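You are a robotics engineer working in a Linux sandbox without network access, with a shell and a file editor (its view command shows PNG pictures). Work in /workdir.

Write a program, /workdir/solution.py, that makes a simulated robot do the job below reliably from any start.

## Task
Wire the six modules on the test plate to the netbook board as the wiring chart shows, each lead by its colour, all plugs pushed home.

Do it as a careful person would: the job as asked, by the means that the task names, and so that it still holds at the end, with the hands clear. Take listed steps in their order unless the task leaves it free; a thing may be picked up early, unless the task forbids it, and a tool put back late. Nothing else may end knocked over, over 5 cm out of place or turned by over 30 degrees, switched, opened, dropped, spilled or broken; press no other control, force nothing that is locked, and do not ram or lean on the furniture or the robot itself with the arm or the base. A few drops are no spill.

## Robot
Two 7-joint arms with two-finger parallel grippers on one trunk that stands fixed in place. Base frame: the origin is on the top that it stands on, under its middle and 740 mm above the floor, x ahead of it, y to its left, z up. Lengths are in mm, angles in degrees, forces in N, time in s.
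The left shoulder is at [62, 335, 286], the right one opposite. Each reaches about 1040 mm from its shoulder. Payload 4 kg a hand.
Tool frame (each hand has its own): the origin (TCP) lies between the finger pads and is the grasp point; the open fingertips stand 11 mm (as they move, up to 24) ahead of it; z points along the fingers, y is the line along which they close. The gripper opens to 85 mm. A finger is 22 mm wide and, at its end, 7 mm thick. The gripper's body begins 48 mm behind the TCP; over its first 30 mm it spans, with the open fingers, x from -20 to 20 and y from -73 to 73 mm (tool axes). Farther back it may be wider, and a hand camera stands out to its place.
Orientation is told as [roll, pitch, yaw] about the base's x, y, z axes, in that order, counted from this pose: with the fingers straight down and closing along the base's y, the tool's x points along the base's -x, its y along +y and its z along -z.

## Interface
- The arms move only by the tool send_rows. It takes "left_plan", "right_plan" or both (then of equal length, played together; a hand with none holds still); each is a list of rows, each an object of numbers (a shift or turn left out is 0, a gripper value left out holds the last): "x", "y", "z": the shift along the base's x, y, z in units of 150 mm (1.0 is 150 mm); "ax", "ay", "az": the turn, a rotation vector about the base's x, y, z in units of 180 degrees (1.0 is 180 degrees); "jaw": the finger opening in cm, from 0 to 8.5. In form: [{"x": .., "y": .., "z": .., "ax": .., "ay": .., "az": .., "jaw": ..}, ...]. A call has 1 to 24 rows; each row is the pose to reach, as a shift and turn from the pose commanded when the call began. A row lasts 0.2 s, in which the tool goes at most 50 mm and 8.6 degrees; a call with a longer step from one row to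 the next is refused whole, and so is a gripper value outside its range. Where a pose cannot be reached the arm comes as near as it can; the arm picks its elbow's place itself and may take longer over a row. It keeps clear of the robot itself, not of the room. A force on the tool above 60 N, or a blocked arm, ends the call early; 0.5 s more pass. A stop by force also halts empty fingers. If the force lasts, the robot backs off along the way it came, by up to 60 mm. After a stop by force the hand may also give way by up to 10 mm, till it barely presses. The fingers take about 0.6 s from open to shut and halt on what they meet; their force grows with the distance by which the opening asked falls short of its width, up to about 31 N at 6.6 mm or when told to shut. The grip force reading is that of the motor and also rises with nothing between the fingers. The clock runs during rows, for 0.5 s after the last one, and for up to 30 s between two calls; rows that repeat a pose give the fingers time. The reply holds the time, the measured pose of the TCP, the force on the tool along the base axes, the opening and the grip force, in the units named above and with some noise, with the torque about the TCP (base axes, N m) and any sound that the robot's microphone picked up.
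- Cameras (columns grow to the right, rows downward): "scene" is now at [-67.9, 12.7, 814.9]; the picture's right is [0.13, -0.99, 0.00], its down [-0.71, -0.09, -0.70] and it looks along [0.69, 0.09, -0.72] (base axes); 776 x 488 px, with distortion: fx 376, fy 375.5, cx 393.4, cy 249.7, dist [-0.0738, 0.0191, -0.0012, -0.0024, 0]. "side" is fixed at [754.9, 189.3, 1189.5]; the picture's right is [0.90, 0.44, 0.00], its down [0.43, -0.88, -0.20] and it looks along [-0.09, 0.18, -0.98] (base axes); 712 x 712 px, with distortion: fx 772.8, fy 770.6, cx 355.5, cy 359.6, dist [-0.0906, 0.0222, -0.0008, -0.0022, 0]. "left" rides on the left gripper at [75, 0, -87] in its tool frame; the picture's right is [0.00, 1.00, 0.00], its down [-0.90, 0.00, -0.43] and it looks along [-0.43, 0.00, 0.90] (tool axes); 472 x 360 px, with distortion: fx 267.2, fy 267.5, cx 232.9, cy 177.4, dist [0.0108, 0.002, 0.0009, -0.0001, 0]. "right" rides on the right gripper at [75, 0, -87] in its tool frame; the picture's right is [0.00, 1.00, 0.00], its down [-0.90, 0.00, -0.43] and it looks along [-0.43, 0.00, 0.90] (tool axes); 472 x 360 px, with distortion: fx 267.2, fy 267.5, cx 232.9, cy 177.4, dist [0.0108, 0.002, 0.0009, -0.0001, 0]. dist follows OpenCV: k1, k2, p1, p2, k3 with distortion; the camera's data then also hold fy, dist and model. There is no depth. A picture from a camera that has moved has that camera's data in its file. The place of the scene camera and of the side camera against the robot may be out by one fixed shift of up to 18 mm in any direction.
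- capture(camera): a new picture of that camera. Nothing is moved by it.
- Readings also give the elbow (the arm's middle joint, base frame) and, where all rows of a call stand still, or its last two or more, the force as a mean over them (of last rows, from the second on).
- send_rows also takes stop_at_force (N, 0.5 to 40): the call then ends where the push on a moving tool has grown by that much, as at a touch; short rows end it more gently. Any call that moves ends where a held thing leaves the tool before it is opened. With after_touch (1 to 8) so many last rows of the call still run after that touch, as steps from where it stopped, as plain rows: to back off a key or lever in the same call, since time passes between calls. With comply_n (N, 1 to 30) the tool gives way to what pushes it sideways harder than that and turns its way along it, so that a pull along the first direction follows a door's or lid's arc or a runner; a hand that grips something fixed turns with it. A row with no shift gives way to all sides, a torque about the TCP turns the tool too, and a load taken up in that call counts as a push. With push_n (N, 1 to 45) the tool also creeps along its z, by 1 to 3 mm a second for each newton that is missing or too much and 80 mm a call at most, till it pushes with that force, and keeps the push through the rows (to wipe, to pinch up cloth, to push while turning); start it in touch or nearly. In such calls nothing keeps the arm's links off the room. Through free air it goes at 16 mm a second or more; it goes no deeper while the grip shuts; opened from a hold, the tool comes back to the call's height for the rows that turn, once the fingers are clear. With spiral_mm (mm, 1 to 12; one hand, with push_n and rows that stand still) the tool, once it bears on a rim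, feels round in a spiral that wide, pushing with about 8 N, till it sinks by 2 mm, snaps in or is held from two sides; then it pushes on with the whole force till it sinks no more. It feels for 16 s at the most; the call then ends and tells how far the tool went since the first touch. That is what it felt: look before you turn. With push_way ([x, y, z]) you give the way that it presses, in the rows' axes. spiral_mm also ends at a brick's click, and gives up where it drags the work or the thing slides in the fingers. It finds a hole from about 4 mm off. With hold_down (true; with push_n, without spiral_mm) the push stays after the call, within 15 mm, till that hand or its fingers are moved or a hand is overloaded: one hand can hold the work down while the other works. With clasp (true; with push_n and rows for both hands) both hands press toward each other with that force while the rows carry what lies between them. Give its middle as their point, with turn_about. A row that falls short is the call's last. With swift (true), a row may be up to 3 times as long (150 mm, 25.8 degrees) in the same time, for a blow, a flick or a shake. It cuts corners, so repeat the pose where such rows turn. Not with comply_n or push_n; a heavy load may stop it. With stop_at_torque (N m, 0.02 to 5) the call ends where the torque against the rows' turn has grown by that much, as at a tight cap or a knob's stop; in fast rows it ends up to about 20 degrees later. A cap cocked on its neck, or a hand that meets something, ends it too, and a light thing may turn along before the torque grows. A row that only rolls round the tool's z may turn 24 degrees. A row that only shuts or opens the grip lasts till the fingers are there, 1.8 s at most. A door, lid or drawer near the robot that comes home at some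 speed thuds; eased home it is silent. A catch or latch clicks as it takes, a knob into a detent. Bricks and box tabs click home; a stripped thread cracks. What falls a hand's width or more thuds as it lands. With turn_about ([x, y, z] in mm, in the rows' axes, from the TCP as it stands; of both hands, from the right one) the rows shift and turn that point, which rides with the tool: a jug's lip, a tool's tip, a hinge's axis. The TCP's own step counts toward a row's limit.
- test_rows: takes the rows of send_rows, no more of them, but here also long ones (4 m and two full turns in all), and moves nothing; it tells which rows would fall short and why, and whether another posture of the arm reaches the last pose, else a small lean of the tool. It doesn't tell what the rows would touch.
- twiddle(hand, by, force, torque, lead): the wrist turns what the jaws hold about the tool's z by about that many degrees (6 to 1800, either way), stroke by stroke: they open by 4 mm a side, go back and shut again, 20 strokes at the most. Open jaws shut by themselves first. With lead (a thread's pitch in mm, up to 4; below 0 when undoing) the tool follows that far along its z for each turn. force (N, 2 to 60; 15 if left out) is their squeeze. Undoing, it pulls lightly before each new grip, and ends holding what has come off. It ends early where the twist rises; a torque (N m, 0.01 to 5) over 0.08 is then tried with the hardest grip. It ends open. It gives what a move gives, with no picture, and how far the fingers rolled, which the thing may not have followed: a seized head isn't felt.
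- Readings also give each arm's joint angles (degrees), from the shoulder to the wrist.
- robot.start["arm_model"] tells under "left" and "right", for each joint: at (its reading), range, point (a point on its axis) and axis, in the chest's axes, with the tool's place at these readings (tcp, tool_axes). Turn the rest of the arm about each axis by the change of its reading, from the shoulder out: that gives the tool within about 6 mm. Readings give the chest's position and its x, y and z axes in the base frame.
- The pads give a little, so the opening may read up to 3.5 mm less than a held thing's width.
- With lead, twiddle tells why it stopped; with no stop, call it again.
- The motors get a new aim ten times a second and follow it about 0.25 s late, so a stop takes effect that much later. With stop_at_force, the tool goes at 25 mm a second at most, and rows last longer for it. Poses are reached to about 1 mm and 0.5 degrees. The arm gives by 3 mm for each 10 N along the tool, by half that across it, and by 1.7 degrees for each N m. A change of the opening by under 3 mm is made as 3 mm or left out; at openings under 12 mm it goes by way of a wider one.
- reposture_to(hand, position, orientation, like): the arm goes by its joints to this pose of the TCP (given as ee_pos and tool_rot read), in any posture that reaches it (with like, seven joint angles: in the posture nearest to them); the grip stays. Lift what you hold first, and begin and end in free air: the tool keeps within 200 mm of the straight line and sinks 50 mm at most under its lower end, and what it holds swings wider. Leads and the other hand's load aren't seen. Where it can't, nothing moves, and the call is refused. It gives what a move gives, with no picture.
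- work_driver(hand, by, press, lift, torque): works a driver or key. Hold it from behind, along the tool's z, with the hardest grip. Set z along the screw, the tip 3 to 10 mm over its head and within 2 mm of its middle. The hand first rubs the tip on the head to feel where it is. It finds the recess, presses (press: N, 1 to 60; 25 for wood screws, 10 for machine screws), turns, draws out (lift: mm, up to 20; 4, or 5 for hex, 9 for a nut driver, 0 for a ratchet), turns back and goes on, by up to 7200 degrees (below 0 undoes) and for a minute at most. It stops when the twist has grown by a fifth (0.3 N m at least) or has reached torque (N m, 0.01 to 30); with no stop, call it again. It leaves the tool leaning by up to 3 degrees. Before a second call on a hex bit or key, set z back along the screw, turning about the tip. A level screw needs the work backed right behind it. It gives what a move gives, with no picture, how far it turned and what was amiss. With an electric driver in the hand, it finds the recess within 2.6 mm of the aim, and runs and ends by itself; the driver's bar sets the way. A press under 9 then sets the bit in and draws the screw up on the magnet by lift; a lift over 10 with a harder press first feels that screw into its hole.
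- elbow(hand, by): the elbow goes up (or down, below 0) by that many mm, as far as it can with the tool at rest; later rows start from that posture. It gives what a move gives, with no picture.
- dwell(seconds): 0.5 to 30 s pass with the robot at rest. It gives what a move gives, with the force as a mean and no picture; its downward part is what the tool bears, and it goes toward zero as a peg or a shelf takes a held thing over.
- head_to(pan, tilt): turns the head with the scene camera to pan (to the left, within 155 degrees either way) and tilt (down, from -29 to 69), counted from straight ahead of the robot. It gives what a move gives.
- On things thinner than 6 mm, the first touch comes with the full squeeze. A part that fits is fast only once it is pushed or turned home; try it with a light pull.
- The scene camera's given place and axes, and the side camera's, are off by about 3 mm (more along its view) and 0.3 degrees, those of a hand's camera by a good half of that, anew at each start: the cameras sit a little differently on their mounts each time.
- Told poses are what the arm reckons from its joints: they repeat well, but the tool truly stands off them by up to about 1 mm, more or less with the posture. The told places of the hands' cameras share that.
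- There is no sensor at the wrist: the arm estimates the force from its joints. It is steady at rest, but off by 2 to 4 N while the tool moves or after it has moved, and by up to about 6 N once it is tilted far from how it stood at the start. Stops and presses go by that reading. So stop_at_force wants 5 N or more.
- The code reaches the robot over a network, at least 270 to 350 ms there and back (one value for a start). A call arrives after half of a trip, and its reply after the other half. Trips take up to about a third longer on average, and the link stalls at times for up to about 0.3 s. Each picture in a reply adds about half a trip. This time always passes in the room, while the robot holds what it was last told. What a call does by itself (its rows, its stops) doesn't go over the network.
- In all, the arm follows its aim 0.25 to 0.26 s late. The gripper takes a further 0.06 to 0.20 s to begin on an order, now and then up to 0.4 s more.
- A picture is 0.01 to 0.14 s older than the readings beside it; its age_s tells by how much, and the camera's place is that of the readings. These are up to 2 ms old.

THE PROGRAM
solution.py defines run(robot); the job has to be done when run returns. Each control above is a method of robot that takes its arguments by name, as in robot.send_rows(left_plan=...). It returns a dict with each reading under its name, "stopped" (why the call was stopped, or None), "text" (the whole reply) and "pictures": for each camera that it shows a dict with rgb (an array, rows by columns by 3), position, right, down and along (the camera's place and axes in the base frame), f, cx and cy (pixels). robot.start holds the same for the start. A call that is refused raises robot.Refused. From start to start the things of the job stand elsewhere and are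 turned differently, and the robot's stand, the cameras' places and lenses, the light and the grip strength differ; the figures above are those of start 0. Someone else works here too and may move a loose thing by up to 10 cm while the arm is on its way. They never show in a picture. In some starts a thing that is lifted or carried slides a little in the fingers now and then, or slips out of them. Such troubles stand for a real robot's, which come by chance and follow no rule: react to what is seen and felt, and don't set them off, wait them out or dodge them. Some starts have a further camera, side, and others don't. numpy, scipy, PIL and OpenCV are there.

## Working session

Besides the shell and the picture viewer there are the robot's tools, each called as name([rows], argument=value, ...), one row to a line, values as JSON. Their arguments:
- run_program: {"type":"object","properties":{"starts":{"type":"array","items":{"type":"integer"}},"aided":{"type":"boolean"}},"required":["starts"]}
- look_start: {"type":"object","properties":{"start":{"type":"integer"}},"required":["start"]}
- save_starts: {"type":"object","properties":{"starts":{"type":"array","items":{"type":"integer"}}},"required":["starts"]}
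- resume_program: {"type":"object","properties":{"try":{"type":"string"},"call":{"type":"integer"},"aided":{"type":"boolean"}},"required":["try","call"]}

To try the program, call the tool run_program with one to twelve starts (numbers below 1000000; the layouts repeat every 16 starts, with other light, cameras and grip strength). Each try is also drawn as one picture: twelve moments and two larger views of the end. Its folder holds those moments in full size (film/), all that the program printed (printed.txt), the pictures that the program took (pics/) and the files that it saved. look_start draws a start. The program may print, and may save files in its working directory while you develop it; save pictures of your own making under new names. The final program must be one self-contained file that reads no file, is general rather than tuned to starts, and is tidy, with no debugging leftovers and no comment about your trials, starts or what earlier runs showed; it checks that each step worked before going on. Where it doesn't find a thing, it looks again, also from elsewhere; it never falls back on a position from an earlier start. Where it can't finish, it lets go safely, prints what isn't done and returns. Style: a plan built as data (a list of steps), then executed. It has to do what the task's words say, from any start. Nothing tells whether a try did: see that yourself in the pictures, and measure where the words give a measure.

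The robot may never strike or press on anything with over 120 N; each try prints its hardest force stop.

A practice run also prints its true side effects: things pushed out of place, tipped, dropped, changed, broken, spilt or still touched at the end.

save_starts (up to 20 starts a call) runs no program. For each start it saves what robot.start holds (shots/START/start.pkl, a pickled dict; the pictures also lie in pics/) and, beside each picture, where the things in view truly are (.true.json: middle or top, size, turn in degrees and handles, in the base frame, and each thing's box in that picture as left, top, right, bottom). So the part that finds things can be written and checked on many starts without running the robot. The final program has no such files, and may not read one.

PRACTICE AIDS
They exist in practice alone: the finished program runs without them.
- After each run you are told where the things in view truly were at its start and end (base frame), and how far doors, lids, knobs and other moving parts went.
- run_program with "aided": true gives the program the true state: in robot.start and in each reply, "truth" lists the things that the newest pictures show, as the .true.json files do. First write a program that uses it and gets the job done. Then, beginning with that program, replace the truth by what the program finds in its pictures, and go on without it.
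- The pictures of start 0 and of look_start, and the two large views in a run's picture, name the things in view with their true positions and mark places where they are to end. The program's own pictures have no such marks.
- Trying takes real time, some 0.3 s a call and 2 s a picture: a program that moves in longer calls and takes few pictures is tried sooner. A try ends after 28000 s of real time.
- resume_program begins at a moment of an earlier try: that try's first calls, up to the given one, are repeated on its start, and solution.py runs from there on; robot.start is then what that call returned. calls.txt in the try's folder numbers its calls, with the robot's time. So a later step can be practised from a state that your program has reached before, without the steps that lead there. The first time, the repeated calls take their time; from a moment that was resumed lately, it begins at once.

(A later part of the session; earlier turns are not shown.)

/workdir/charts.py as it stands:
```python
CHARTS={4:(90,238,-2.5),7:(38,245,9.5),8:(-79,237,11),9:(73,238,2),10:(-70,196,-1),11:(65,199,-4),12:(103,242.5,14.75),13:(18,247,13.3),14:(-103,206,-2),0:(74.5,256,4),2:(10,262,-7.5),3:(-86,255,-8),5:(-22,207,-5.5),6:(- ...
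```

```bash
cd /workdir; ls; wc -l src/*.py; cat build.sh; cat bl.py; cat bl2.py
```

```text
at.py
bare.pkl
bare2.py
bare_ds.py
base0.py
bl.py
bl2.py
build.sh
charts.py
clean_039.py
clean_now.py
dbg.py
dev.py
ds.py
ds_030.pkl
e1.py
e10.py
e11.py
e12.py
e13.py
e2.py
e3.py
e4.py
e5.py
e6.py
e7.py
e8.py
e9.py
ed.py
endv.py
exp0.py
fake.py
fi.py
k1.py
k2.py
k3.py
k4.py
k5.py
k6.py
kin0.py
layouts.pkl
lg.sh
lib.py
lint.py
ly.py
ly2.py
ly3.py
m1.py
m2.py
m3.py
m4.py
m5.py
ob.py
off.py
ord.py
pics
rc.py
rp.py
runs
sd.py
sh.py
shots
sim.py
smoke.py
solution.py
src
src_030
src_031
src_035
src_036
src_037
src_038
src_039
src_041
src_046
start0
t1.py
t2.py
tb.py
tools.py
tr.py
trouble_293.pkl
trouble_303.pkl
v
w1.py
w10.py
w11.py
w12.py
w13.py
w14.py
w15.py
w16.py
w17.py
w18.py
w2.py
w3.py
w4.py
w5.py
w6.py
w7.py
w8.py
w9.py
why.py
why2.py
x.py
z.py
  121 src/a_base.py
  341 src/b_see.py
  579 src/c_arm.py
  217 src/d_job.py
  532 src/e_job.py
   68 src/f_run.py
 1858 total
#!/bin/bash
# build.sh [extra run file]: lib.py = all parts; solution.py = parts + extra
cd /workdir; cat src/[a-f]_*.py > lib.py; cat lib.py $1 > solution.py
import sys
from fake import *
from charts import *
LAY=pickle.load(open('layouts.pkl','rb'))
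def job(n):
    r=Fake(n);J=Job(r);arm=J.arm;arm.use_frame(Frame((624.49,394.13,-.2),turn('z',45.06)))
    J.room.wiring={'red': ('CHARGER', 'B'), 'orange': ('DRIVE', 'F'), 'yellow': ('FAN', 'A'), 'green': ('SPEAKER', 'E'), 'blue': ('TOUCHPAD', 'C'), 'white': ('CAMERA','D')}
    J.plugs={c:[lying(a,bearing(a-b),J.kind(c)),lying(b,bearing(b-a),J.kind(c))] for c,(a,b) in LAY[n].items()}
    J.room.chart=np.array(CHARTS[n])
    J.room.lying={c:np.vstack([balls_at(np.linspace(v[0].middle,v[1].middle,40)*[1,1,.4],2)]+[balls_at([p.middle+way(p.heading)*k for k in (-8,0,8)],SHAPES[J.kind(c)].wide/2) for p in v]) for c,v in J.plugs.items()}
    return J
if __name__=='__main__':
  for n in map(int,sys.argv[1:]):
    J=job(n);out=[]
    for sl in (32,50):
        P=J.planner('blue');g=plain_grip('flat',sl);B={}
        for c,l in P.trails(g):
            if l:
                c+=P.picking_up(l);k=(l.entry.socket,l.entry.heading)
                if c<B.get(k,(np.inf,))[0]: B[k]=(round(float(c),1),l.trail)
        out.append(B)
    print(n,J.room.chart,*out,flush=True)
from bl import *
for n in map(int,sys.argv[1:]):
    J=job(n);P=J.planner('blue')
    for p in J.plugs['blue']:
        o=[]
        for sl in SLANTS+(65,90):
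            c,g=P.grip(p,sl,P.hard)
            if c<np.inf:
                lc,l=P.lay(g);o.append(f"{sl}:{c+(sl-32)/10:.1f}+{lc:.1f}({l and l.entry.heading})")
        print(n,p.middle[:2].round(),round(p.heading),*o,flush=True)
```

```bash
cd /workdir; cat src/d_job.py
```

```text
# ---------------------------------------------------------------- choosing how

Grip = namedtuple("Grip", "pose jaw slant middle tip width kind")   # middle, tip: the plug's, in the tool's frame
Entry = namedtuple("Entry", "socket heading")
Lay = namedtuple("Lay", "entry trail overshoot")
FINGER_LOW = 1.2                                                # how far the fingers stay off the bench
BEND_RADIUS = 15
SLANTS = (32, 38, 44, 50)                                       # of the fingers against a plug that is to go in
STEEP_SLANTS = (65, 90, 115)                                    # against one that is only to be laid elsewhere
DETOUR = 12                                                     # the cost of laying a lead elsewhere first
TRAIL_LENGTH = 196                                              # how far from its socket a trailed plug comes to lie
LAY_PATH = ((180, 182), (172, 155), (145, 110), (100, 75), (0, 52))     # the held tip: out from the socket, and up
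ASIDE_PATH = ((250, 275), (130, 140), (30, 15), (0, 0))                 # the hand: back from where it lets go, and up


def plug_axis(slant):
    """A held plug's axis in the tool's frame; it slants from the fingers toward the camera."""
    return turn("y", slant) @ UP


def grip_for(plug, kind, slant, skew=0, play=14):
    """The grip that has the fingers' lower corners beside a plug, turned off its line by skew."""
    width = SHAPES[kind].thick if abs(plug.roll) > 45 else SHAPES[kind].wide
    square = Pose(None, plug.heading + 180, slant + plug.pitch - 90)
    corner = plug.middle + (9.5 - 22 * np.sin(np.radians(slant))) * plug.axes[:, 0]
    square = Pose.putting([-11, 0, 24], corner - UP * 6, *square[1:])
    corners = square.at(np.array([[-11, 0, 24], [11, 0, 24]]))
    square = square.shifted(UP * max(0, *(ground(corner) + FINGER_LOW - corner[2] for corner in corners)))
    middle = (plug.middle - square.place) @ square.axes
    return Grip(Pose.putting(middle, plug.middle, square.heading + skew, square.lean), width + play + abs(skew) / 2.5,
                slant, middle, middle + plug_axis(slant) * (BODY / 2 + SHAPES[kind].tip), width, kind)


def cable_needed(socket, grip, pose):
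    """How much cable it takes from a seated plug to the held one, with the bends at both ends."""
    back = -pose.axes @ plug_axis(grip.slant)
    root = mouth(socket) * [1, 1, 0] + UP * (SEATED + BODY / 2 + RELIEF)
    chord = pose.at(grip.middle) + back * (BODY / 2 + RELIEF) - root
    bends = np.arccos(np.array([UP, -back]) @ chord / norm(chord))
    return norm(chord) + BEND_RADIUS * (bends - np.sin(bends)).sum()


def lying(place, heading, kind):
    return Plug(place * [1, 1, 0] + UP * SHAPES[kind].thick / 2, heading, 0, 0)


def landing(lay):
    """How the free end comes to lie; where the hand is turned against the trail, the cable bows."""
    twist, socket = wrap(lay.trail - lay.entry.heading), lay.entry.socket
    place = mouth(socket) + way(lay.trail - twist / 4) * (TRAIL_LENGTH - abs(twist) / 3.5)
    return lying(place, lay.trail + 0.45 * twist, SOCKETS[socket].kind)


def plain_grip(kind, slant, play=14):
    """The grip on a plug that lies flat on the bench."""
    return grip_for(lying(np.array([2 * PLATE_HALF[0], 0, 0]), 0, kind), kind, slant, play=play)


def best(options):
    """The cheapest of some pairs of cost and choice; the choice is None if no cost is finite."""
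    return min([(np.inf, None), *options], key=lambda option: option[0])


def cheapest(options, surcharge):
    """Like best, with a further cost for each choice that is worked out only where it can matter."""
    found = np.inf, None
    for cost, choice in sorted(options, key=lambda option: option[0]):
        if cost < found[0] - 0.2:
            found = best([found, (cost + surcharge(choice), choice)])
    return found


def chosen(options):
    cost, choice = best(options)
    if cost == np.inf:
        raise Trouble("the hand has no room")
    return choice


class Planner:
    """Weighs grips, ways into a socket and places for the free end against the room as it is."""

    def __init__(self, arm, room, colour):
        self.arm, self.room, self.colour = arm, room, colour
        self.kind = SOCKETS[room.wiring[colour][0]].kind
        self.hard, self.cables, self.loose = room.hard(), room.cables(), room.loose(but=colour)

    def upright(self, grip, tip, heading):
        """The pose that has the held plug upright with its tip at a place."""
        return self.arm.unwound(Pose.putting(grip.tip, tip, heading, grip.slant))

    def cost(self, poses, jaw, hard):
        """Infinite for poses out of reach or in touch with something hard; else more, the tighter they are."""
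        postures = [self.arm.posture(pose) for pose in poses]
        reach = min(posture.margin for posture in postures)
        if reach < 5:
            return np.inf
        gap = min(min(clearance(pose, jaw, hard), self.room.room_for(pose, jaw, posture, self.arm.shoulder) - 5)
                  for pose, posture in zip(poses, postures))
        brush = max(10 - min(clearance(pose, jaw, self.cables) for pose in poses), 0)
        return np.inf if gap < 1 else max(25 - reach, 0) / 10 + max(8 - gap, 0) / 3 + brush / 10

    def grip(self, plug, slant, hard):
        options = []
        for skew in sorted(range(-50, 51, 10), key=abs):
            for play in (14, 9, 6):
                grip = grip_for(plug, self.kind, slant, skew, play)
                grip = grip._replace(pose=self.arm.unwound(grip.pose))
                crowding = sum(max(1 - clearance(grip.pose, jaw, self.loose), 0) for jaw in (grip.jaw, grip.width))
                cost = self.cost([grip.pose, grip.pose.shifted(UP * 60)], grip.jaw, hard) + 2 * crowding
                options.append((cost + (skew / 14) ** 2 + (14 - play) ** 2 / 25, grip))
                if cost < 1 or self.arm.posture(grip.pose).margin < 5:
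                    break
            if best(options)[0] < 0.5:
                break
        cost, grip = best(options)
        return cost + self.room.ill_luck(plug.middle), grip

    def first(self, plug):
        """The best grip on a plug of a lead that lies loose, counting what can be done with it next."""
        grips = [(cost + (slant - SLANTS[0]) / 10, grip)
                 for slant in SLANTS + STEEP_SLANTS for cost, grip in [self.grip(plug, slant, self.hard)]]
        return cheapest(grips, lambda grip: min(self.lay(grip)[0], DETOUR))

    def aside(self, grip):
        """The path that lays a hanging lead out beside the plate, with the held plug where it is easily gripped."""
        options = []
        for side, x, y, heading in product((-1, 1), range(220, 341, 40), range(-140, 261, 40), range(0, 360, 30)):
            plug = lying(np.array([side * x, y, 0]), heading, self.kind)
            course = plug.middle - np.outer(np.arange(-20, 260, 20), way(heading))
            if not self.room.free(course).all():
                continue
            easy = grip_for(plug, self.kind, SLANTS[0])
            cost = self.cost([self.arm.unwound(easy.pose)], easy.jaw, self.hard) + self.room.ill_luck(plug.middle)
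            if cost == np.inf:
                continue
            cost += max(25 - self.room.gap_at(course[:4], self.colour), 0) / 2
            cost += max(15 - self.room.gap_at(course, self.colour), 0) / 8
            cost += norm(plug.middle - self.arm.pose.place) / 300
            down = self.arm.unwound(Pose.putting(grip.middle, plug.middle + UP * 2, heading + 180, grip.slant - 90))
            path = [down.shifted(UP * up - back * way(heading)) for back, up in ASIDE_PATH]
            path[0] = path[0]._replace(lean=min(down.lean / 2, 0))
            options.append((cost + self.cost(path, grip.width + 14, self.hard), path))
        return chosen(options)

    def entries(self, socket, grip, *beside):
        """The headings with which a held plug can go into a socket, beside plugs yet to come, with their costs."""
        return self.entries_for(socket, grip.slant, grip.width, tuple(grip.tip.round(1)), beside)

    @lru_cache
    def entries_for(self, socket, slant, width, tip, beside):
        headings = range(0, 360, 15)
        if self.kind == "flat":
            headings = (90, 270) if width == SHAPES["flat"].wide else (0, 180)
        hard = np.vstack([self.hard, *map(seated_plug, beside)])
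        hard = hard[norm(hard[:, :2] - mouth(socket)[:2]) > 14]
        options = []
        for heading in headings:
            poses = [self.arm.unwound(Pose.putting(np.array(tip), mouth(socket) + UP * height, heading, slant))
                     for height in (-SHAPES[self.kind].tip, 50)]
            options.append((self.cost(poses, width + 10, hard), Entry(socket, heading)))
        return [option for option in options if option[0] < np.inf]

    def second(self, plug, first, socket):
        """The best grip on a plug that trails from a first socket, together with the way into its own."""
        options, hard = [], np.vstack([self.hard, seated_plug(first)])
        for slant in SLANTS[1:] + SLANTS[:1]:
            slant_cost = max((slant - SLANTS[1]) / 20, (SLANTS[1] - slant) / 3)
            grip_cost, grip = self.grip(plug, slant, hard) if slant_cost < best(options)[0] else (np.inf, None)
            if grip_cost < np.inf:
                grip_cost += max(8 - clearance(grip.pose, grip.jaw, balls_at(trailing(first, plug.middle), 2)), 0) / 6
                grip_cost += max(35 - clearance(grip.pose.shifted(UP * 30), grip.jaw, self.room.wired()), 0) / 8
                cost, entry = cheapest(self.entries(socket, grip, first), lambda entry: abs(
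                    self.upright(grip, mouth(socket), entry.heading).heading - grip.pose.heading) / 200)
                options.append((slant_cost + grip_cost + cost, (grip, entry)))
        return best(options)

    def lay_path(self, grip, lay):
        foot = mouth(lay.entry.socket) * [1, 1, 0]
        return [self.upright(grip, foot + way(lay.trail) * (out - lay.overshoot) + UP * up, lay.entry.heading)
                for out, up in LAY_PATH]

    def trails(self, grip):
        """The ways to fill a first socket and trail the other end over the bench, with their costs."""
        tall = self.room.tall()
        for socket in self.room.wiring[self.colour]:
            for trail in range(0, 360, 5):
                course = mouth(socket) + np.outer(np.arange(20, 150, 10), way(trail))
                crossing = max(25 - level_gap(tall, course), 0) / 4
                options = []
                for cost, entry in self.entries(socket, grip):
                    twist = abs(wrap(trail - entry.heading)) / (40 if self.kind == "flat" else 60)
                    space = self.space(landing(Lay(entry, trail, 0))) if twist <= 1 else 0
                    cost += crossing + twist ** 2 / 2 + max(22 - space, 0) / 4
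                    if space > 2:
                        options += [(cost, Lay(entry, trail, 30)), (cost + 1, Lay(entry, trail, 0))]
                yield cheapest(options, lambda lay: self.cost(self.lay_path(grip, lay)[::2], grip.width, self.hard))

    def space(self, plug):
        return self.room.gap_at(plug.middle + np.outer(range(-26, 27, 13), way(plug.heading)), self.colour)

    @lru_cache(512)
    def picking_up(self, lay):
        """What it will cost to take up the trailed end and put it in, even if it strays a little."""
        plug, first = landing(lay), lay.entry.socket
        socket, = set(self.room.wiring[self.colour]) - {first}
        cost = self.second(plug, first, socket)[0]
        if cost == np.inf:
            return cost
        strays = [plug._replace(middle=plug.middle + side * way(plug.heading + 90)) for side in (10, -10)]
        return cost + sum(np.clip(self.second(stray, first, socket)[0] - cost, 0, 6) for stray in strays) / 3

    def lay(self, grip):
        """Which socket to fill first, and where to trail the other end."""
        return cheapest(self.trails(grip) if grip.slant in SLANTS else [], self.picking_up)
```

```bash
cd /workdir; cat src/e_job.py
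```

```text
# ---------------------------------------------------------------- the work

PUSH_TOUCH, PUSH_SLIDE = 3, 6                   # N at a touch, and while the tip slides over a socket
PUSH_FEEL, PUSH_MOST = 14, 38                   # N to try for the hole, and at most in it
GIVE = 0.55                                     # mm that the arm gives for each N
SEARCH_LINES = (0, 2, 4, 6, -2, 8)              # where the tip feels for the hole, off the socket's middle
SEARCH_WIDTH = 4.5                              # how far it slides to either side on each line
PIVOT = 1.4                                     # degrees that a plug has turned in the fingers, per mm at its tip
CABLE_PLAY = 22                                 # how far a seated cable may be off its rough course
ORBIT = 95                                      # how far off a plug is taken round the other end of its lead
HANG = 215                                      # how far a lead hangs down from the hand
HOME = Pose(np.array([-30, 0, 260]), 225, 0)
HEAD_PANS = (20, 50, -15, 80, -50)              # where the head looks for the plate, one after the other
CHART_VIEWS = ((-60, 85, 275), (20, 65, 290), (-100, 40, 300), (60, 30, 300))

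# Views of the plate: the x (for the sockets) or y (for the plugs) that is looked at, and the hand's heading and lean.
SOCKET_VIEWS = ((-50, 270, -15), (50, 270, 5), (0, 270, 30), (0, 180, -15), (-30, 90, 0), (0, 180, 15))
INSPECTION_VIEWS = ((15, 270, 15), (0, 270, 5), (0, 90, 5), (-15, 90, 15))


def aloft(place):
    """A place at the height where a plug lies that has fallen on the plate."""
    return np.append(place[:2], BOARD_TOP)


class Job:
    def __init__(self, robot):
        self.robot, self.room = robot, Room()
        self.arm = Arm(robot, self.room)
        self.attempt, self.plate_known = 0, False
        self.free_ends = {}         # where a loose plug of each lead should be
        self.laid_anew = set()      # the leads that have been trailed twice

    def seated_ends(self, colour):
        return [name for name in self.room.wiring[colour] if name in self.room.seated]

    def kind(self, colour):
        return SOCKETS[self.room.wiring[colour][0]].kind

    def planner(self, colour):
        return Planner(self.arm, self.room, colour)

    # -- moving

    def move(self, target, choices, jaw=None, speed=200, rules=(lambda pose: True,), then=()):
        """Goes to a pose by a clear way, under the first rule that leaves one; a choice lists poses to pass near.

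        Where the wrist has to pass its dead point, the hand may swerve first, so that it does so on another side."""
        arm = self.arm
        swerves = [[arm.pose._replace(heading=arm.pose.heading + swing).shifted(UP * 15)] for swing in (35, -35)]
        manners = [(POISED, []), *product((SURE, RISKY), [[], *swerves])]
        for (manner, swerve), allowed, vias in product(manners, rules, choices):
            router = Router(arm, self.room, arm.jaw if jaw is None else jaw, allowed)
            with suppress(Jam):
                for path in router.ways(swerve + vias, target, then, manner):
                    return arm.steer(path, speed, jaw)
        raise Trouble("no clear way")

    def travel(self, target, jaw=None, speed=200):
        """Takes the empty hand to a pose, over the top if it is far."""
        start, target = self.arm.pose, self.arm.unwound(target)
        first, last = (pose.shifted(UP * max(190 - pose.place[2], 0)) for pose in (start, target))
        middle = Pose((first.place + last.place) / 2, (first.heading + last.heading) / 2, -10)
        direct = norm(target.place - start.place) < 140 or min(start.place[2], target.place[2]) > 150
        self.move(target, [[]] * bool(direct) + [[first, last], [first, middle, last]], jaw, speed)

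    def recentre(self):
        self.travel(HOME)
        self.arm.unwind()

    def let_go(self):
        """Sets down what the hand holds, and takes the hand up into the open."""
        arm = self.arm
        if arm.jaw == 0:
            router, pose, least = Router(arm, self.room, 30), arm.pose, [0, 5, 12, 12]
            while arm.gap > 1.5 and (router.margins(pose.shifted(-UP * 10), arm.posture(pose))[:4] > least).all():
                pose = pose.shifted(-UP * 10)
            arm.go(pose, speed=80)
            arm.go(jaw=arm.gap + 14, rest=4)
        if arm.pose.place[2] < 150:
            arm.go(arm.pose.shifted(UP * 30 - 40 * arm.pose.axes[:, 2]), speed=70)
        self.travel(HOME)
        arm.unwind(always=True)

    def persist(self, action, *arguments):
        """Does something; if that is blocked, tries again from higher up, more upright, and in the usual posture."""
        arm, troubles = self.arm, (Trouble, self.robot.Refused)
        for rise in (0, 40, 80, 80):
            with suppress(*troubles):
                higher = arm.pose.shifted(UP * rise * (arm.pose.place[2] < 280))
                arm.go(higher._replace(lean=higher.lean * (1 - rise / 200)), speed=60)
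            with suppress(*troubles):
                if rise and arm.pose.place[2] > 220:
                    arm.unwind(always=True)
            with suppress(*troubles):
                return action(*arguments)

    def recover(self):
        if self.plate_known:
            self.persist(self.let_go)

    def handiest(self, options):
        """The first of some lists of poses that is easy for the arm, or else the least hard."""
        def ease(poses):
            router = Router(self.arm, self.room, 85)
            margins = [router.margins(pose, self.arm.posture(pose)) for pose in map(self.arm.unwound, poses)]
            return np.min(margins - np.array([0, 0, 0, 0, CABLE_PLAY, 0, 0]), initial=25)

        return max(options, key=ease)

    def view_from(self, pose):
        """A picture from a pose; when a step is tried again, from a little elsewhere."""
        if self.attempt:
            elsewhere = way(100 * self.attempt) + UP / 3
            pose, = self.handiest([pose.shifted(reach * elsewhere)] for reach in (24, -24, 0))
        self.travel(pose, jaw=85)
        return self.arm.look()

    # -- finding things

    def find_plate(self):
        arm = self.arm
        arm.use_frame(Frame())
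        arm.go(arm.pose.shifted(UP * max(320 - arm.pose.place[2], 0)))
        picture = self.robot.start["pictures"]["scene"]
        if self.attempt:
            self.robot.head_to(pan=HEAD_PANS[self.attempt - 1], tilt=45)
            picture = self.robot.capture(camera="scene")["pictures"]["scene"]
        arm.use_frame(Frame(*find_board(View(picture, arm.frame, on_hand=False), (550, 0), (550, 900))))
        arm.go(arm.unwound(Pose(np.array([-30, 20, 320]), 270, -10)))
        arm.use_frame(arm.frame.moved(*find_board(arm.look(), (0, 0), 250)))
        self.plate_known = True

    def read_chart(self):
        self.arm.go(Pose(np.array(CHART_VIEWS[self.attempt]), 270, -58))
        self.room.chart, self.room.wiring = read_chart(self.arm.look())
        self.recentre()

    def calibrate(self):
        middle = UP * SOCKET_TOP
        views = [self.view_from(Pose.viewing(middle + [x, 0, 0], 235, heading, lean, 12))
                 for x, heading, lean in SOCKET_VIEWS]
        frame, self.arm.mount = register(views, self.arm.frame)
        self.arm.use_frame(frame)

    def survey_bench(self):
        for side in (1, -1):
            self.survey(side, COLOURS[0])

    def note_leads(self, view, middle, half):
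        """Notes where leads lie on the bare bench."""
        grid = level_grid(middle, half, 1, 3)
        rgb, seen = view.sample(grid), view.shows(grid) & self.room.free_in(view)(grid)
        for colour in COLOURS:
            if self.room.seated & set(self.room.wiring[colour]):
                self.room.lying.pop(colour, None)
                continue
            there = ((colour_share(rgb, colour, 0.3) > 0.6) & seen).astype(np.uint8)
            _, labels, stats, _ = cv2.connectedComponentsWithStats(there)
            there &= (stats[:, cv2.CC_STAT_AREA] > 120)[labels]
            depth = cv2.distanceTransform(there, cv2.DIST_L2, 3)
            ridge = (depth > 0) & (depth >= cv2.dilate(depth, np.ones((3, 3))))
            radius = np.where(depth[ridge] > 4.5, depth[ridge] - 0.7, 1.8)
            balls = np.column_stack([grid[ridge][:, :2], np.minimum(radius, 4), radius])[::2]
            old = self.room.lying.get(colour, np.zeros((0, 4)))
            unseen = ~(view.shows(old[:, :3]) & (abs(old[:, :2] - middle[:2]) < half).all(1))
            self.room.lying[colour] = np.vstack([old[unseen], balls])

    def survey(self, side, colour):
        """Looks over the bench on one side of the plate; gives the plugs of a colour that lie there."""
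        middle = np.array([285 * side, 45, 0])
        view = self.view_from(Pose.viewing(middle, 350, 180, -20 if side > 0 else -10, 15))
        self.note_leads(view, middle, (135, 250))
        return spot_plugs([view], colour, self.kind(colour), middle, (135, 250), [5], self.room.free_in(view))

    def look_near(self, place, colour):
        """The plugs of a colour round a place on the bench, or round a place above it, wherever they lie."""
        outward = bearing(place) + 180
        pose, = self.handiest([Pose.viewing(place, 290, outward + swing, lean, 10)]
                              for swing in (0, 40, -40, 80, -80) for lean in (-20, 0, -40))
        view = self.view_from(pose)
        self.note_leads(view, place, 130)
        if place[2] <= PLATE_TOP:
            return spot_plugs([view], colour, self.kind(colour), place, 130, [place[2]], self.room.free_in(view))
        plugs = spot_plugs([view], colour, self.kind(colour), place, 130, [place[2]], anywhere)
        return [plug for plug in plugs if is_plug(view, colour, self.kind(colour), plug)]

    def search(self, colour):
        """The loose plugs of a colour, look by look: first where its lead was last put or seen, then all over."""
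        if colour in self.free_ends:
            yield self.look_near(self.free_ends[colour], colour)
        side = 1 if self.room.lying.get(colour, np.zeros((0, 4)))[:, 0].sum() >= 0 else -1
        yield self.survey(side, colour)
        yield self.survey(-side, colour)
        for place in product((-90, 90), (170, 30, -110)):
            yield self.look_near(aloft(place), colour)

    def close_poses(self, plug, grip):
        """Two close views of a plug, from either side of its line."""
        middles = (Pose.viewing(plug.middle, distance, grip.pose.heading + swing, lean, -2)
                   for distance, swing, lean in product((200, 235), (0, 25, -25), (grip.pose.lean, -42, -25)))
        return self.handiest([pose.shifted(side * way(plug.heading + 90)) for side in (35, -35)] for pose in middles)

    def measure(self, plug, colour, grip):
        """A plug's pose from two close views."""
        kind = self.kind(colour)
        views = [self.view_from(pose) for pose in self.close_poses(plug, grip)]
        self.note_leads(views[1], plug.middle, 60)
        found = spot_plugs(views, colour, kind, plug.middle, 50, (4, 8, 13, 19, 26), anywhere)
        if not found:
            raise Trouble("the plug is not where it was seen")
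        guess = min(found, key=lambda other: norm(other.middle - plug.middle))
        rolls = (0, 90) if kind == "flat" else (0,)
        fits = [fit_plug(views, colour, kind, guess._replace(roll=roll)) for roll in rolls]
        plug, misfit = min(fits, key=lambda fit: fit[1])
        if misfit > MISFIT_MOST:
            raise Trouble("what was seen is not shaped like a plug")
        rest = ground(plug.middle) + (SHAPES[kind].wide if abs(plug.roll) > 45 else SHAPES[kind].thick) / 2
        raised = np.clip((plug.middle[2] - rest - 3) / 3, 0, 1)     # a plug that is not clearly raised lies flat
        middle = plug.middle - UP * (1 - raised) * (plug.middle[2] - rest)
        return plug._replace(middle=middle, pitch=raised * plug.pitch)

    # -- picking a plug up

    def grasp(self, grip):
        self.travel(grip.pose.shifted(UP * 30), jaw=grip.jaw, speed=120)
        self.arm.go(grip.pose.shifted(UP * 4), speed=70)
        self.arm.settle(grip.pose, grip.middle)
        self.close_on(grip)

    def close_on(self, grip):
        self.arm.go(jaw=0, rest=4)
        self.check_hold(grip)

    def holds(self, grip):
        """Whether the shut fingers stand as far apart as the plug is wide; a square one may be held by its edges."""
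        widest = grip.width * (1 if grip.kind == "flat" else np.sqrt(2))
        return self.arm.jaw == 0 and grip.width - 2 <= self.arm.gap <= widest + 2

    def check_hold(self, grip):
        if not self.holds(grip):
            raise Trouble("the plug is not in the fingers")

    # -- putting a plug in

    def push(self, grip, idle, rim=np.inf):
        """Pushes the held plug down, yielding to side forces, till it snaps in or stalls.

        Gives how deep the tip got, and whether it is in the hole."""
        arm, touched, start = self.arm, np.inf, self.arm.placed(grip.tip)
        while True:
            tip, force = arm.placed(grip.tip), arm.force - idle
            depth, too_deep = SOCKET_TOP - tip[2], arm.placed(grip.middle)[2] < SEATED - 7
            if norm((tip - start)[:2]) > 6.5 and not arm.snapped:
                raise Trouble("the plug slides off the socket")
            if force[2] > PUSH_TOUCH:
                touched = min(touched, depth)
            entered = arm.snapped or depth > min(touched + 1, rim + 2.5)
            if arm.snapped or too_deep or force[2] > (PUSH_MOST if entered else PUSH_FEEL):
                return depth, entered
            aside = GIVE * force * [1, 1, 0] * (touched < np.inf)
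            arm.go(arm.pose.shifted(aside - UP * 2.5), speed=30, slack=40)

    def is_caught(self, grip):
        """Eases the push, and tells whether the tip is held from both sides."""
        arm, places = self.arm, []
        arm.go(arm.actual, speed=40, slack=40)
        middle = arm.pose
        for side in () if arm.snapped else (4, -4, 0):
            arm.go(middle.shifted(side * way(middle.heading + 90)), speed=15, rest=2, slack=40)
            places.append(arm.placed(grip.tip))
        return arm.snapped or norm(places[0] - places[1]) < 4

    def find_hole(self, grip, colour, entry):
        """Pushes the held plug into the socket under it; where the tip meets the rim, slides it to and fro.

        A tip that is off its place has mostly turned in the fingers, so the hand leans to make up for that.
        Gives whether the tip is in the hole."""
        def is_clear(lean):
            return any(other == entry for _, other in plan.entries(entry.socket, grip._replace(slant=lean)))

        arm, plan, idle = self.arm, self.planner(colour), self.arm.force
        rim, entered = self.push(grip, idle)
        for index, along in enumerate(SEARCH_LINES):
            if entered:
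                break
            lean = next(filter(is_clear, grip.slant + PIVOT * along * np.array([1, 0.5])), grip.slant)
            height = arm.pose.at(grip.tip)[2] + GIVE * ((arm.force - idle)[2] - PUSH_SLIDE)
            tip = mouth(entry.socket) * [1, 1, 0] + along * way(entry.heading) + UP * height
            line = arm.unwound(Pose.putting(grip.tip, tip, entry.heading, lean))
            side = SEARCH_WIDTH * way(entry.heading + 90) * (-1) ** index
            arm.go(line, speed=30, slack=40)
            arm.go(line.shifted(side), line.shifted(-side), line, speed=6, slack=40)
            depth, entered = self.push(grip, idle, rim)
            rim = min(rim, depth)
        return entered and self.is_caught(grip)

    def insert(self, grip, colour, entry):
        """Pushes the held plug home; if it sticks half way, takes it afresh; if that fails too, lifts it off."""
        def upright(height):
            return arm.unwound(Pose.putting(grip.tip, mouth(entry.socket) + UP * height, entry.heading, grip.slant))

        arm = self.arm
        arm.settle(upright(11), grip.tip)
        self.check_hold(grip)
        arm.snapped = False
        with suppress(Trouble):
            regrips = 2 if self.find_hole(grip, colour, entry) else 0
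            while regrips and not arm.snapped:
                regrips -= 1
                arm.go(jaw=arm.gap + 10, rest=3)
                arm.settle(upright(-4), grip.tip)
                self.close_on(grip)
                self.push(grip, arm.force, -np.inf)
                arm.go(arm.actual, speed=40, slack=40)
        if not arm.snapped:
            arm.go(arm.pose.shifted(UP * 35), upright(40), speed=40, slack=40)
            raise Trouble("the plug does not go home")
        self.room.seated.add(entry.socket)
        self.withdraw()

    def withdraw(self):
        """Opens the fingers and draws them back along their length; more upright, if there is no room for that."""
        arm = self.arm
        arm.go(jaw=arm.gap + 10, rest=3)
        back = arm.pose.shifted(-70 * arm.pose.axes[:, 2])
        if arm.room_along([back])[-1] < 4 or arm.posture(back).margin < 0:
            back = arm.pose._replace(lean=arm.pose.lean - 8).shifted(-70 * arm.pose._replace(lean=22).axes[:, 2])
        arm.go(back, speed=70)

    def unplug(self, colour, cable_heading):
        """Pulls out the end of a lead that is in, best from the side opposite its cable; gives the grip on it."""
        arm, plan, (socket,) = self.arm, self.planner(colour), self.seated_ends(colour)
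        grips = [plain_grip(plan.kind, slant, play=10) for slant in SLANTS]
        grip, entry = chosen(
            (cost + (grip.slant - SLANTS[0]) / 10 + (wrap(entry.heading - cable_heading) / 40) ** 2, (grip, entry))
            for grip in grips for cost, entry in plan.entries(socket, grip))
        tip = mouth(socket) + UP * (SEATED - SOCKET_TOP - BODY / 2 - SHAPES[plan.kind].tip)
        pose = plan.upright(grip, tip, entry.heading)
        self.room.trail = np.zeros((0, 3))
        self.travel(pose.shifted(UP * 60), jaw=grip.jaw, speed=120)
        arm.settle(pose, grip.middle)
        arm.go(jaw=0, rest=4)
        arm.go(pose.shifted(UP * 45), speed=20, slack=40)
        if arm.popped or self.holds(grip):
            self.room.seated.remove(socket)
        arm.popped = False
        self.check_hold(grip)
        return grip

    # -- the two ends of a lead

    def carry(self, toward, path):
        """Draws a lead up by the held plug, toward where it lies, and takes it, hanging, to the start of a path."""
        def away(pose):
            return min(norm((pose.place - end)[:2]) for end in (start, target.place))

        def off_bench(pose):
            return pose.place[2] > min(away(pose) * 1.4, height - 45) - 30

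        def over_cables(pose):
            in_reach = tall[tall[:, 2] + 15 > pose.place[2] - HANG]
            gap = level_gap(in_reach, pose.place + 30 * way(pose.heading))
            return off_bench(pose) and (away(pose) < 30 or gap > 45)

        start, target, tall, height = self.arm.pose.place, path[0], self.room.tall(), 340 if self.room.seated else 290
        lifted = Pose(np.append((start + toward)[:2], height), self.arm.pose.heading, -20)
        over = target._replace(place=np.append(target.place[:2] * 0.9, height - 15))
        middle = Pose((lifted.place + over.place) / 2, (lifted.heading + over.heading) / 2, 0)
        choices = [[lifted, over], [lifted, middle, over]]
        self.move(target, choices, speed=150, rules=(over_cables, off_bench), then=path[1:])
        self.arm.go(speed=80, rest=5)

    def set_down(self, pose):
        """Lowers the held plug on to the bench, which its tip may touch early, and lets it go."""
        arm = self.arm
        arm.go(pose, speed=60, slack=40)
        arm.go(jaw=arm.gap + 10, rest=3, slack=40)
        arm.go(pose.shifted(UP * 50), speed=80)

    def lay_aside(self, colour, grip, toward):
        """Lays a lead out on the bare bench, if the hand still holds it."""
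        if not self.holds(grip):
            return
        path = self.planner(colour).aside(grip)
        self.carry(toward * (self.arm.pose.place[2] < 150), path)
        self.arm.steer(path[1:-1], speed=80)
        self.free_ends[colour] = path[-1].at(grip.middle)
        self.room.lying[colour] = balls_at([pose.place * [1, 1, 0] for pose in path], 2)
        self.set_down(path[-1])

    def seat_first(self, colour, grip, toward):
        """Takes the held plug to a socket of its lead, so that the other end trails on the bench, and pushes it home.

        Where that does not work, the lead is laid aside."""
        arm, plan = self.arm, self.planner(colour)
        try:
            lay = chosen([plan.lay(grip)])
            path = plan.lay_path(grip, lay)
            self.carry(toward, path)
            arm.steer(path[1:], speed=80)
            self.free_ends[colour] = landing(lay).middle
            self.insert(grip, colour, lay.entry)
            self.room.trail = trailing(lay.entry.socket, self.free_ends[colour])
        except Trouble:
            self.persist(self.lay_aside, colour, grip, toward)
            raise

    def first_end(self, colour):
        self.recentre()
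        for plugs in self.search(colour):
            plan = self.planner(colour)
            cost, choice = best((cost, (plug, grip)) for plug in plugs for cost, grip in [plan.first(plug)])
            if cost < np.inf:
                break
        else:
            raise Trouble("no plug of the lead is seen where it can be gripped")
        with self.room.trying(choice[0].middle):
            plug = self.measure(choice[0], colour, choice[1])
            grip = chosen([self.planner(colour).first(plug)])
            self.grasp(grip)
            self.arm.go(self.arm.pose.shifted(UP * 50 - way(plug.heading) * 15), speed=100)
            self.seat_first(colour, grip, -110 * way(plug.heading))

    def trailing_end(self, colour, first, socket):
        """The plug that trails from a first socket, with a grip for it; None if it is not to be had."""
        place = self.free_ends.setdefault(colour, aloft(mouth(socket)))
        for place in (place, aloft((place + mouth(first)) / 2), aloft((mouth(socket) + mouth(first)) / 2)):
            plugs = [plug for plug in self.look_near(place, colour)
                     if 45 < norm((plug.middle - mouth(first))[:2]) < CABLE + 45]
            plan = self.planner(colour)
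            cost, choice = best((cost, (plug, way_in[0])) for plug in plugs
                                for cost, way_in in [plan.second(plug, first, socket)] if cost < np.inf)
            if choice:
                return choice
        return None

    def lay_anew(self, colour, first):
        """Takes the first end out and trails the lead again; if the cable may be round a finger, lays it aside."""
        place = self.free_ends.pop(colour)
        self.room.failures.append(place)
        cable_heading = bearing(place - mouth(first))
        grip = self.unplug(colour, cable_heading)
        self.laid_anew ^= {colour}
        if colour in self.laid_anew and abs(wrap(self.arm.pose.heading - cable_heading)) < 70:
            self.seat_first(colour, grip, np.zeros(3))
        else:
            self.persist(self.lay_aside, colour, grip, np.zeros(3))

    def second_end(self, colour):
        first, socket = sorted(self.room.wiring[colour], key=lambda name: name not in self.room.seated)
        choice = self.trailing_end(colour, first, socket)
        if choice is None:
            self.lay_anew(colour, first)
            raise Trouble("the free end had to be laid out anew")
        self.room.trail = trailing(first, choice[0].middle)
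        with self.room.trying(choice[0].middle):
            plug = self.measure(choice[0], colour, choice[1])
            grip, entry = chosen([self.planner(colour).second(plug, first, socket)])
            self.grasp(grip)
        self.room.trail = np.zeros((0, 3))
        self.free_ends[colour] = plug.middle
        self.bring_over(grip, first, entry)
        try:
            self.insert(grip, colour, entry)
        except Trouble:
            if self.holds(grip):
                self.bring_over(grip, first, entry, back=True)
            raise
        del self.free_ends[colour]

    def bring_over(self, grip, first, entry, back=False):
        """Takes the held plug from the bench to its socket, or puts it back, with its cable slack all the way.

        Between sockets that are near each other the cable hangs low. If the first socket has to come beside the hand,
        the plug goes round it then, so that the cable does not get under the tip."""
        def upright(offset, rise):
            height = 20 + rise + np.sqrt(max(120 ** 2 - norm(offset) ** 2, 35 ** 2))
            return arm.unwound(Pose.putting(grip.tip, foot + offset + UP * height, entry.heading, grip.slant))

        arm = self.arm
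        foot, across = mouth(first) * [1, 1, 0], mouth(entry.socket) - mouth(first)
        end = arm.unwound(Pose.putting(grip.tip, mouth(entry.socket) + UP * 18, entry.heading, grip.slant))
        out = bearing(grip.pose.place - foot)
        orbit = wrap(bearing(across) - out)
        passing, rise = [0.25 * across, 0.6 * across], 0
        if norm(across) < ORBIT and 45 < abs(orbit + grip.pose.heading - end.heading) < 135:
            passing, rise = [ORBIT * way(out + share * orbit) for share in (0.5, 0.8)], 22
        stops = [grip.pose.shifted(UP * 3), grip.pose.shifted(UP * 50 - 25 * way(out)),
                 Pose.putting(grip.middle, foot + 80 * way(out) + UP * 140, grip.pose.heading, -20),
                 Pose.putting(grip.middle, foot + passing[0] + UP * 150, end.heading, -5),
                 upright(passing[1], rise), upright(across, rise), end]
        _, lifted, *vias, above, end = stops[::-1] if back else stops
        most = max(175, *(cable_needed(first, grip, pose) + 4 for pose in (lifted, above)))
        arm.go(lifted, speed=80)
        self.move(above, [vias], speed=130, rules=[lambda pose: cable_needed(first, grip, pose) < most], then=[end])
        if back:
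            self.set_down(end)
        else:
            arm.go(end, speed=80)

    def effort(self, colour, after=()):
        """What it will cost to wire a lead once some others are wired; at most as much as a detour."""
        if self.seated_ends(colour):
            return 0
        room = copy(self.room)
        room.seated = room.seated.union(*(room.wiring[other] for other in after))
        room.lying = {other: balls for other, balls in room.lying.items() if other not in after}
        return min(Planner(self.arm, room, colour).lay(plain_grip(self.kind(colour), SLANTS[0]))[0], DETOUR)

    def has_room(self, colour):
        return self.effort(colour) < DETOUR

    def wire(self, colour):
        if not self.seated_ends(colour):
            self.first_end(colour)
        if len(self.seated_ends(colour)) == 1:
            self.second_end(colour)

    # -- checking

    def inspect(self):
        """Looks the plate over from four sides; a socket that mostly shows bare has lost its plug."""
        self.arm.popped = False
        views = [self.view_from(Pose.viewing(UP * SOCKET_TOP + [0, y, 0], 270, heading, lean, 12))
                 for y, heading, lean in INSPECTION_VIEWS]
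        for name in sorted(self.room.seated):
            votes = [is_bare(view, name) for view in views]
            if votes.count(True) >= max(votes.count(False), 1):
                self.room.seated.remove(name)
```

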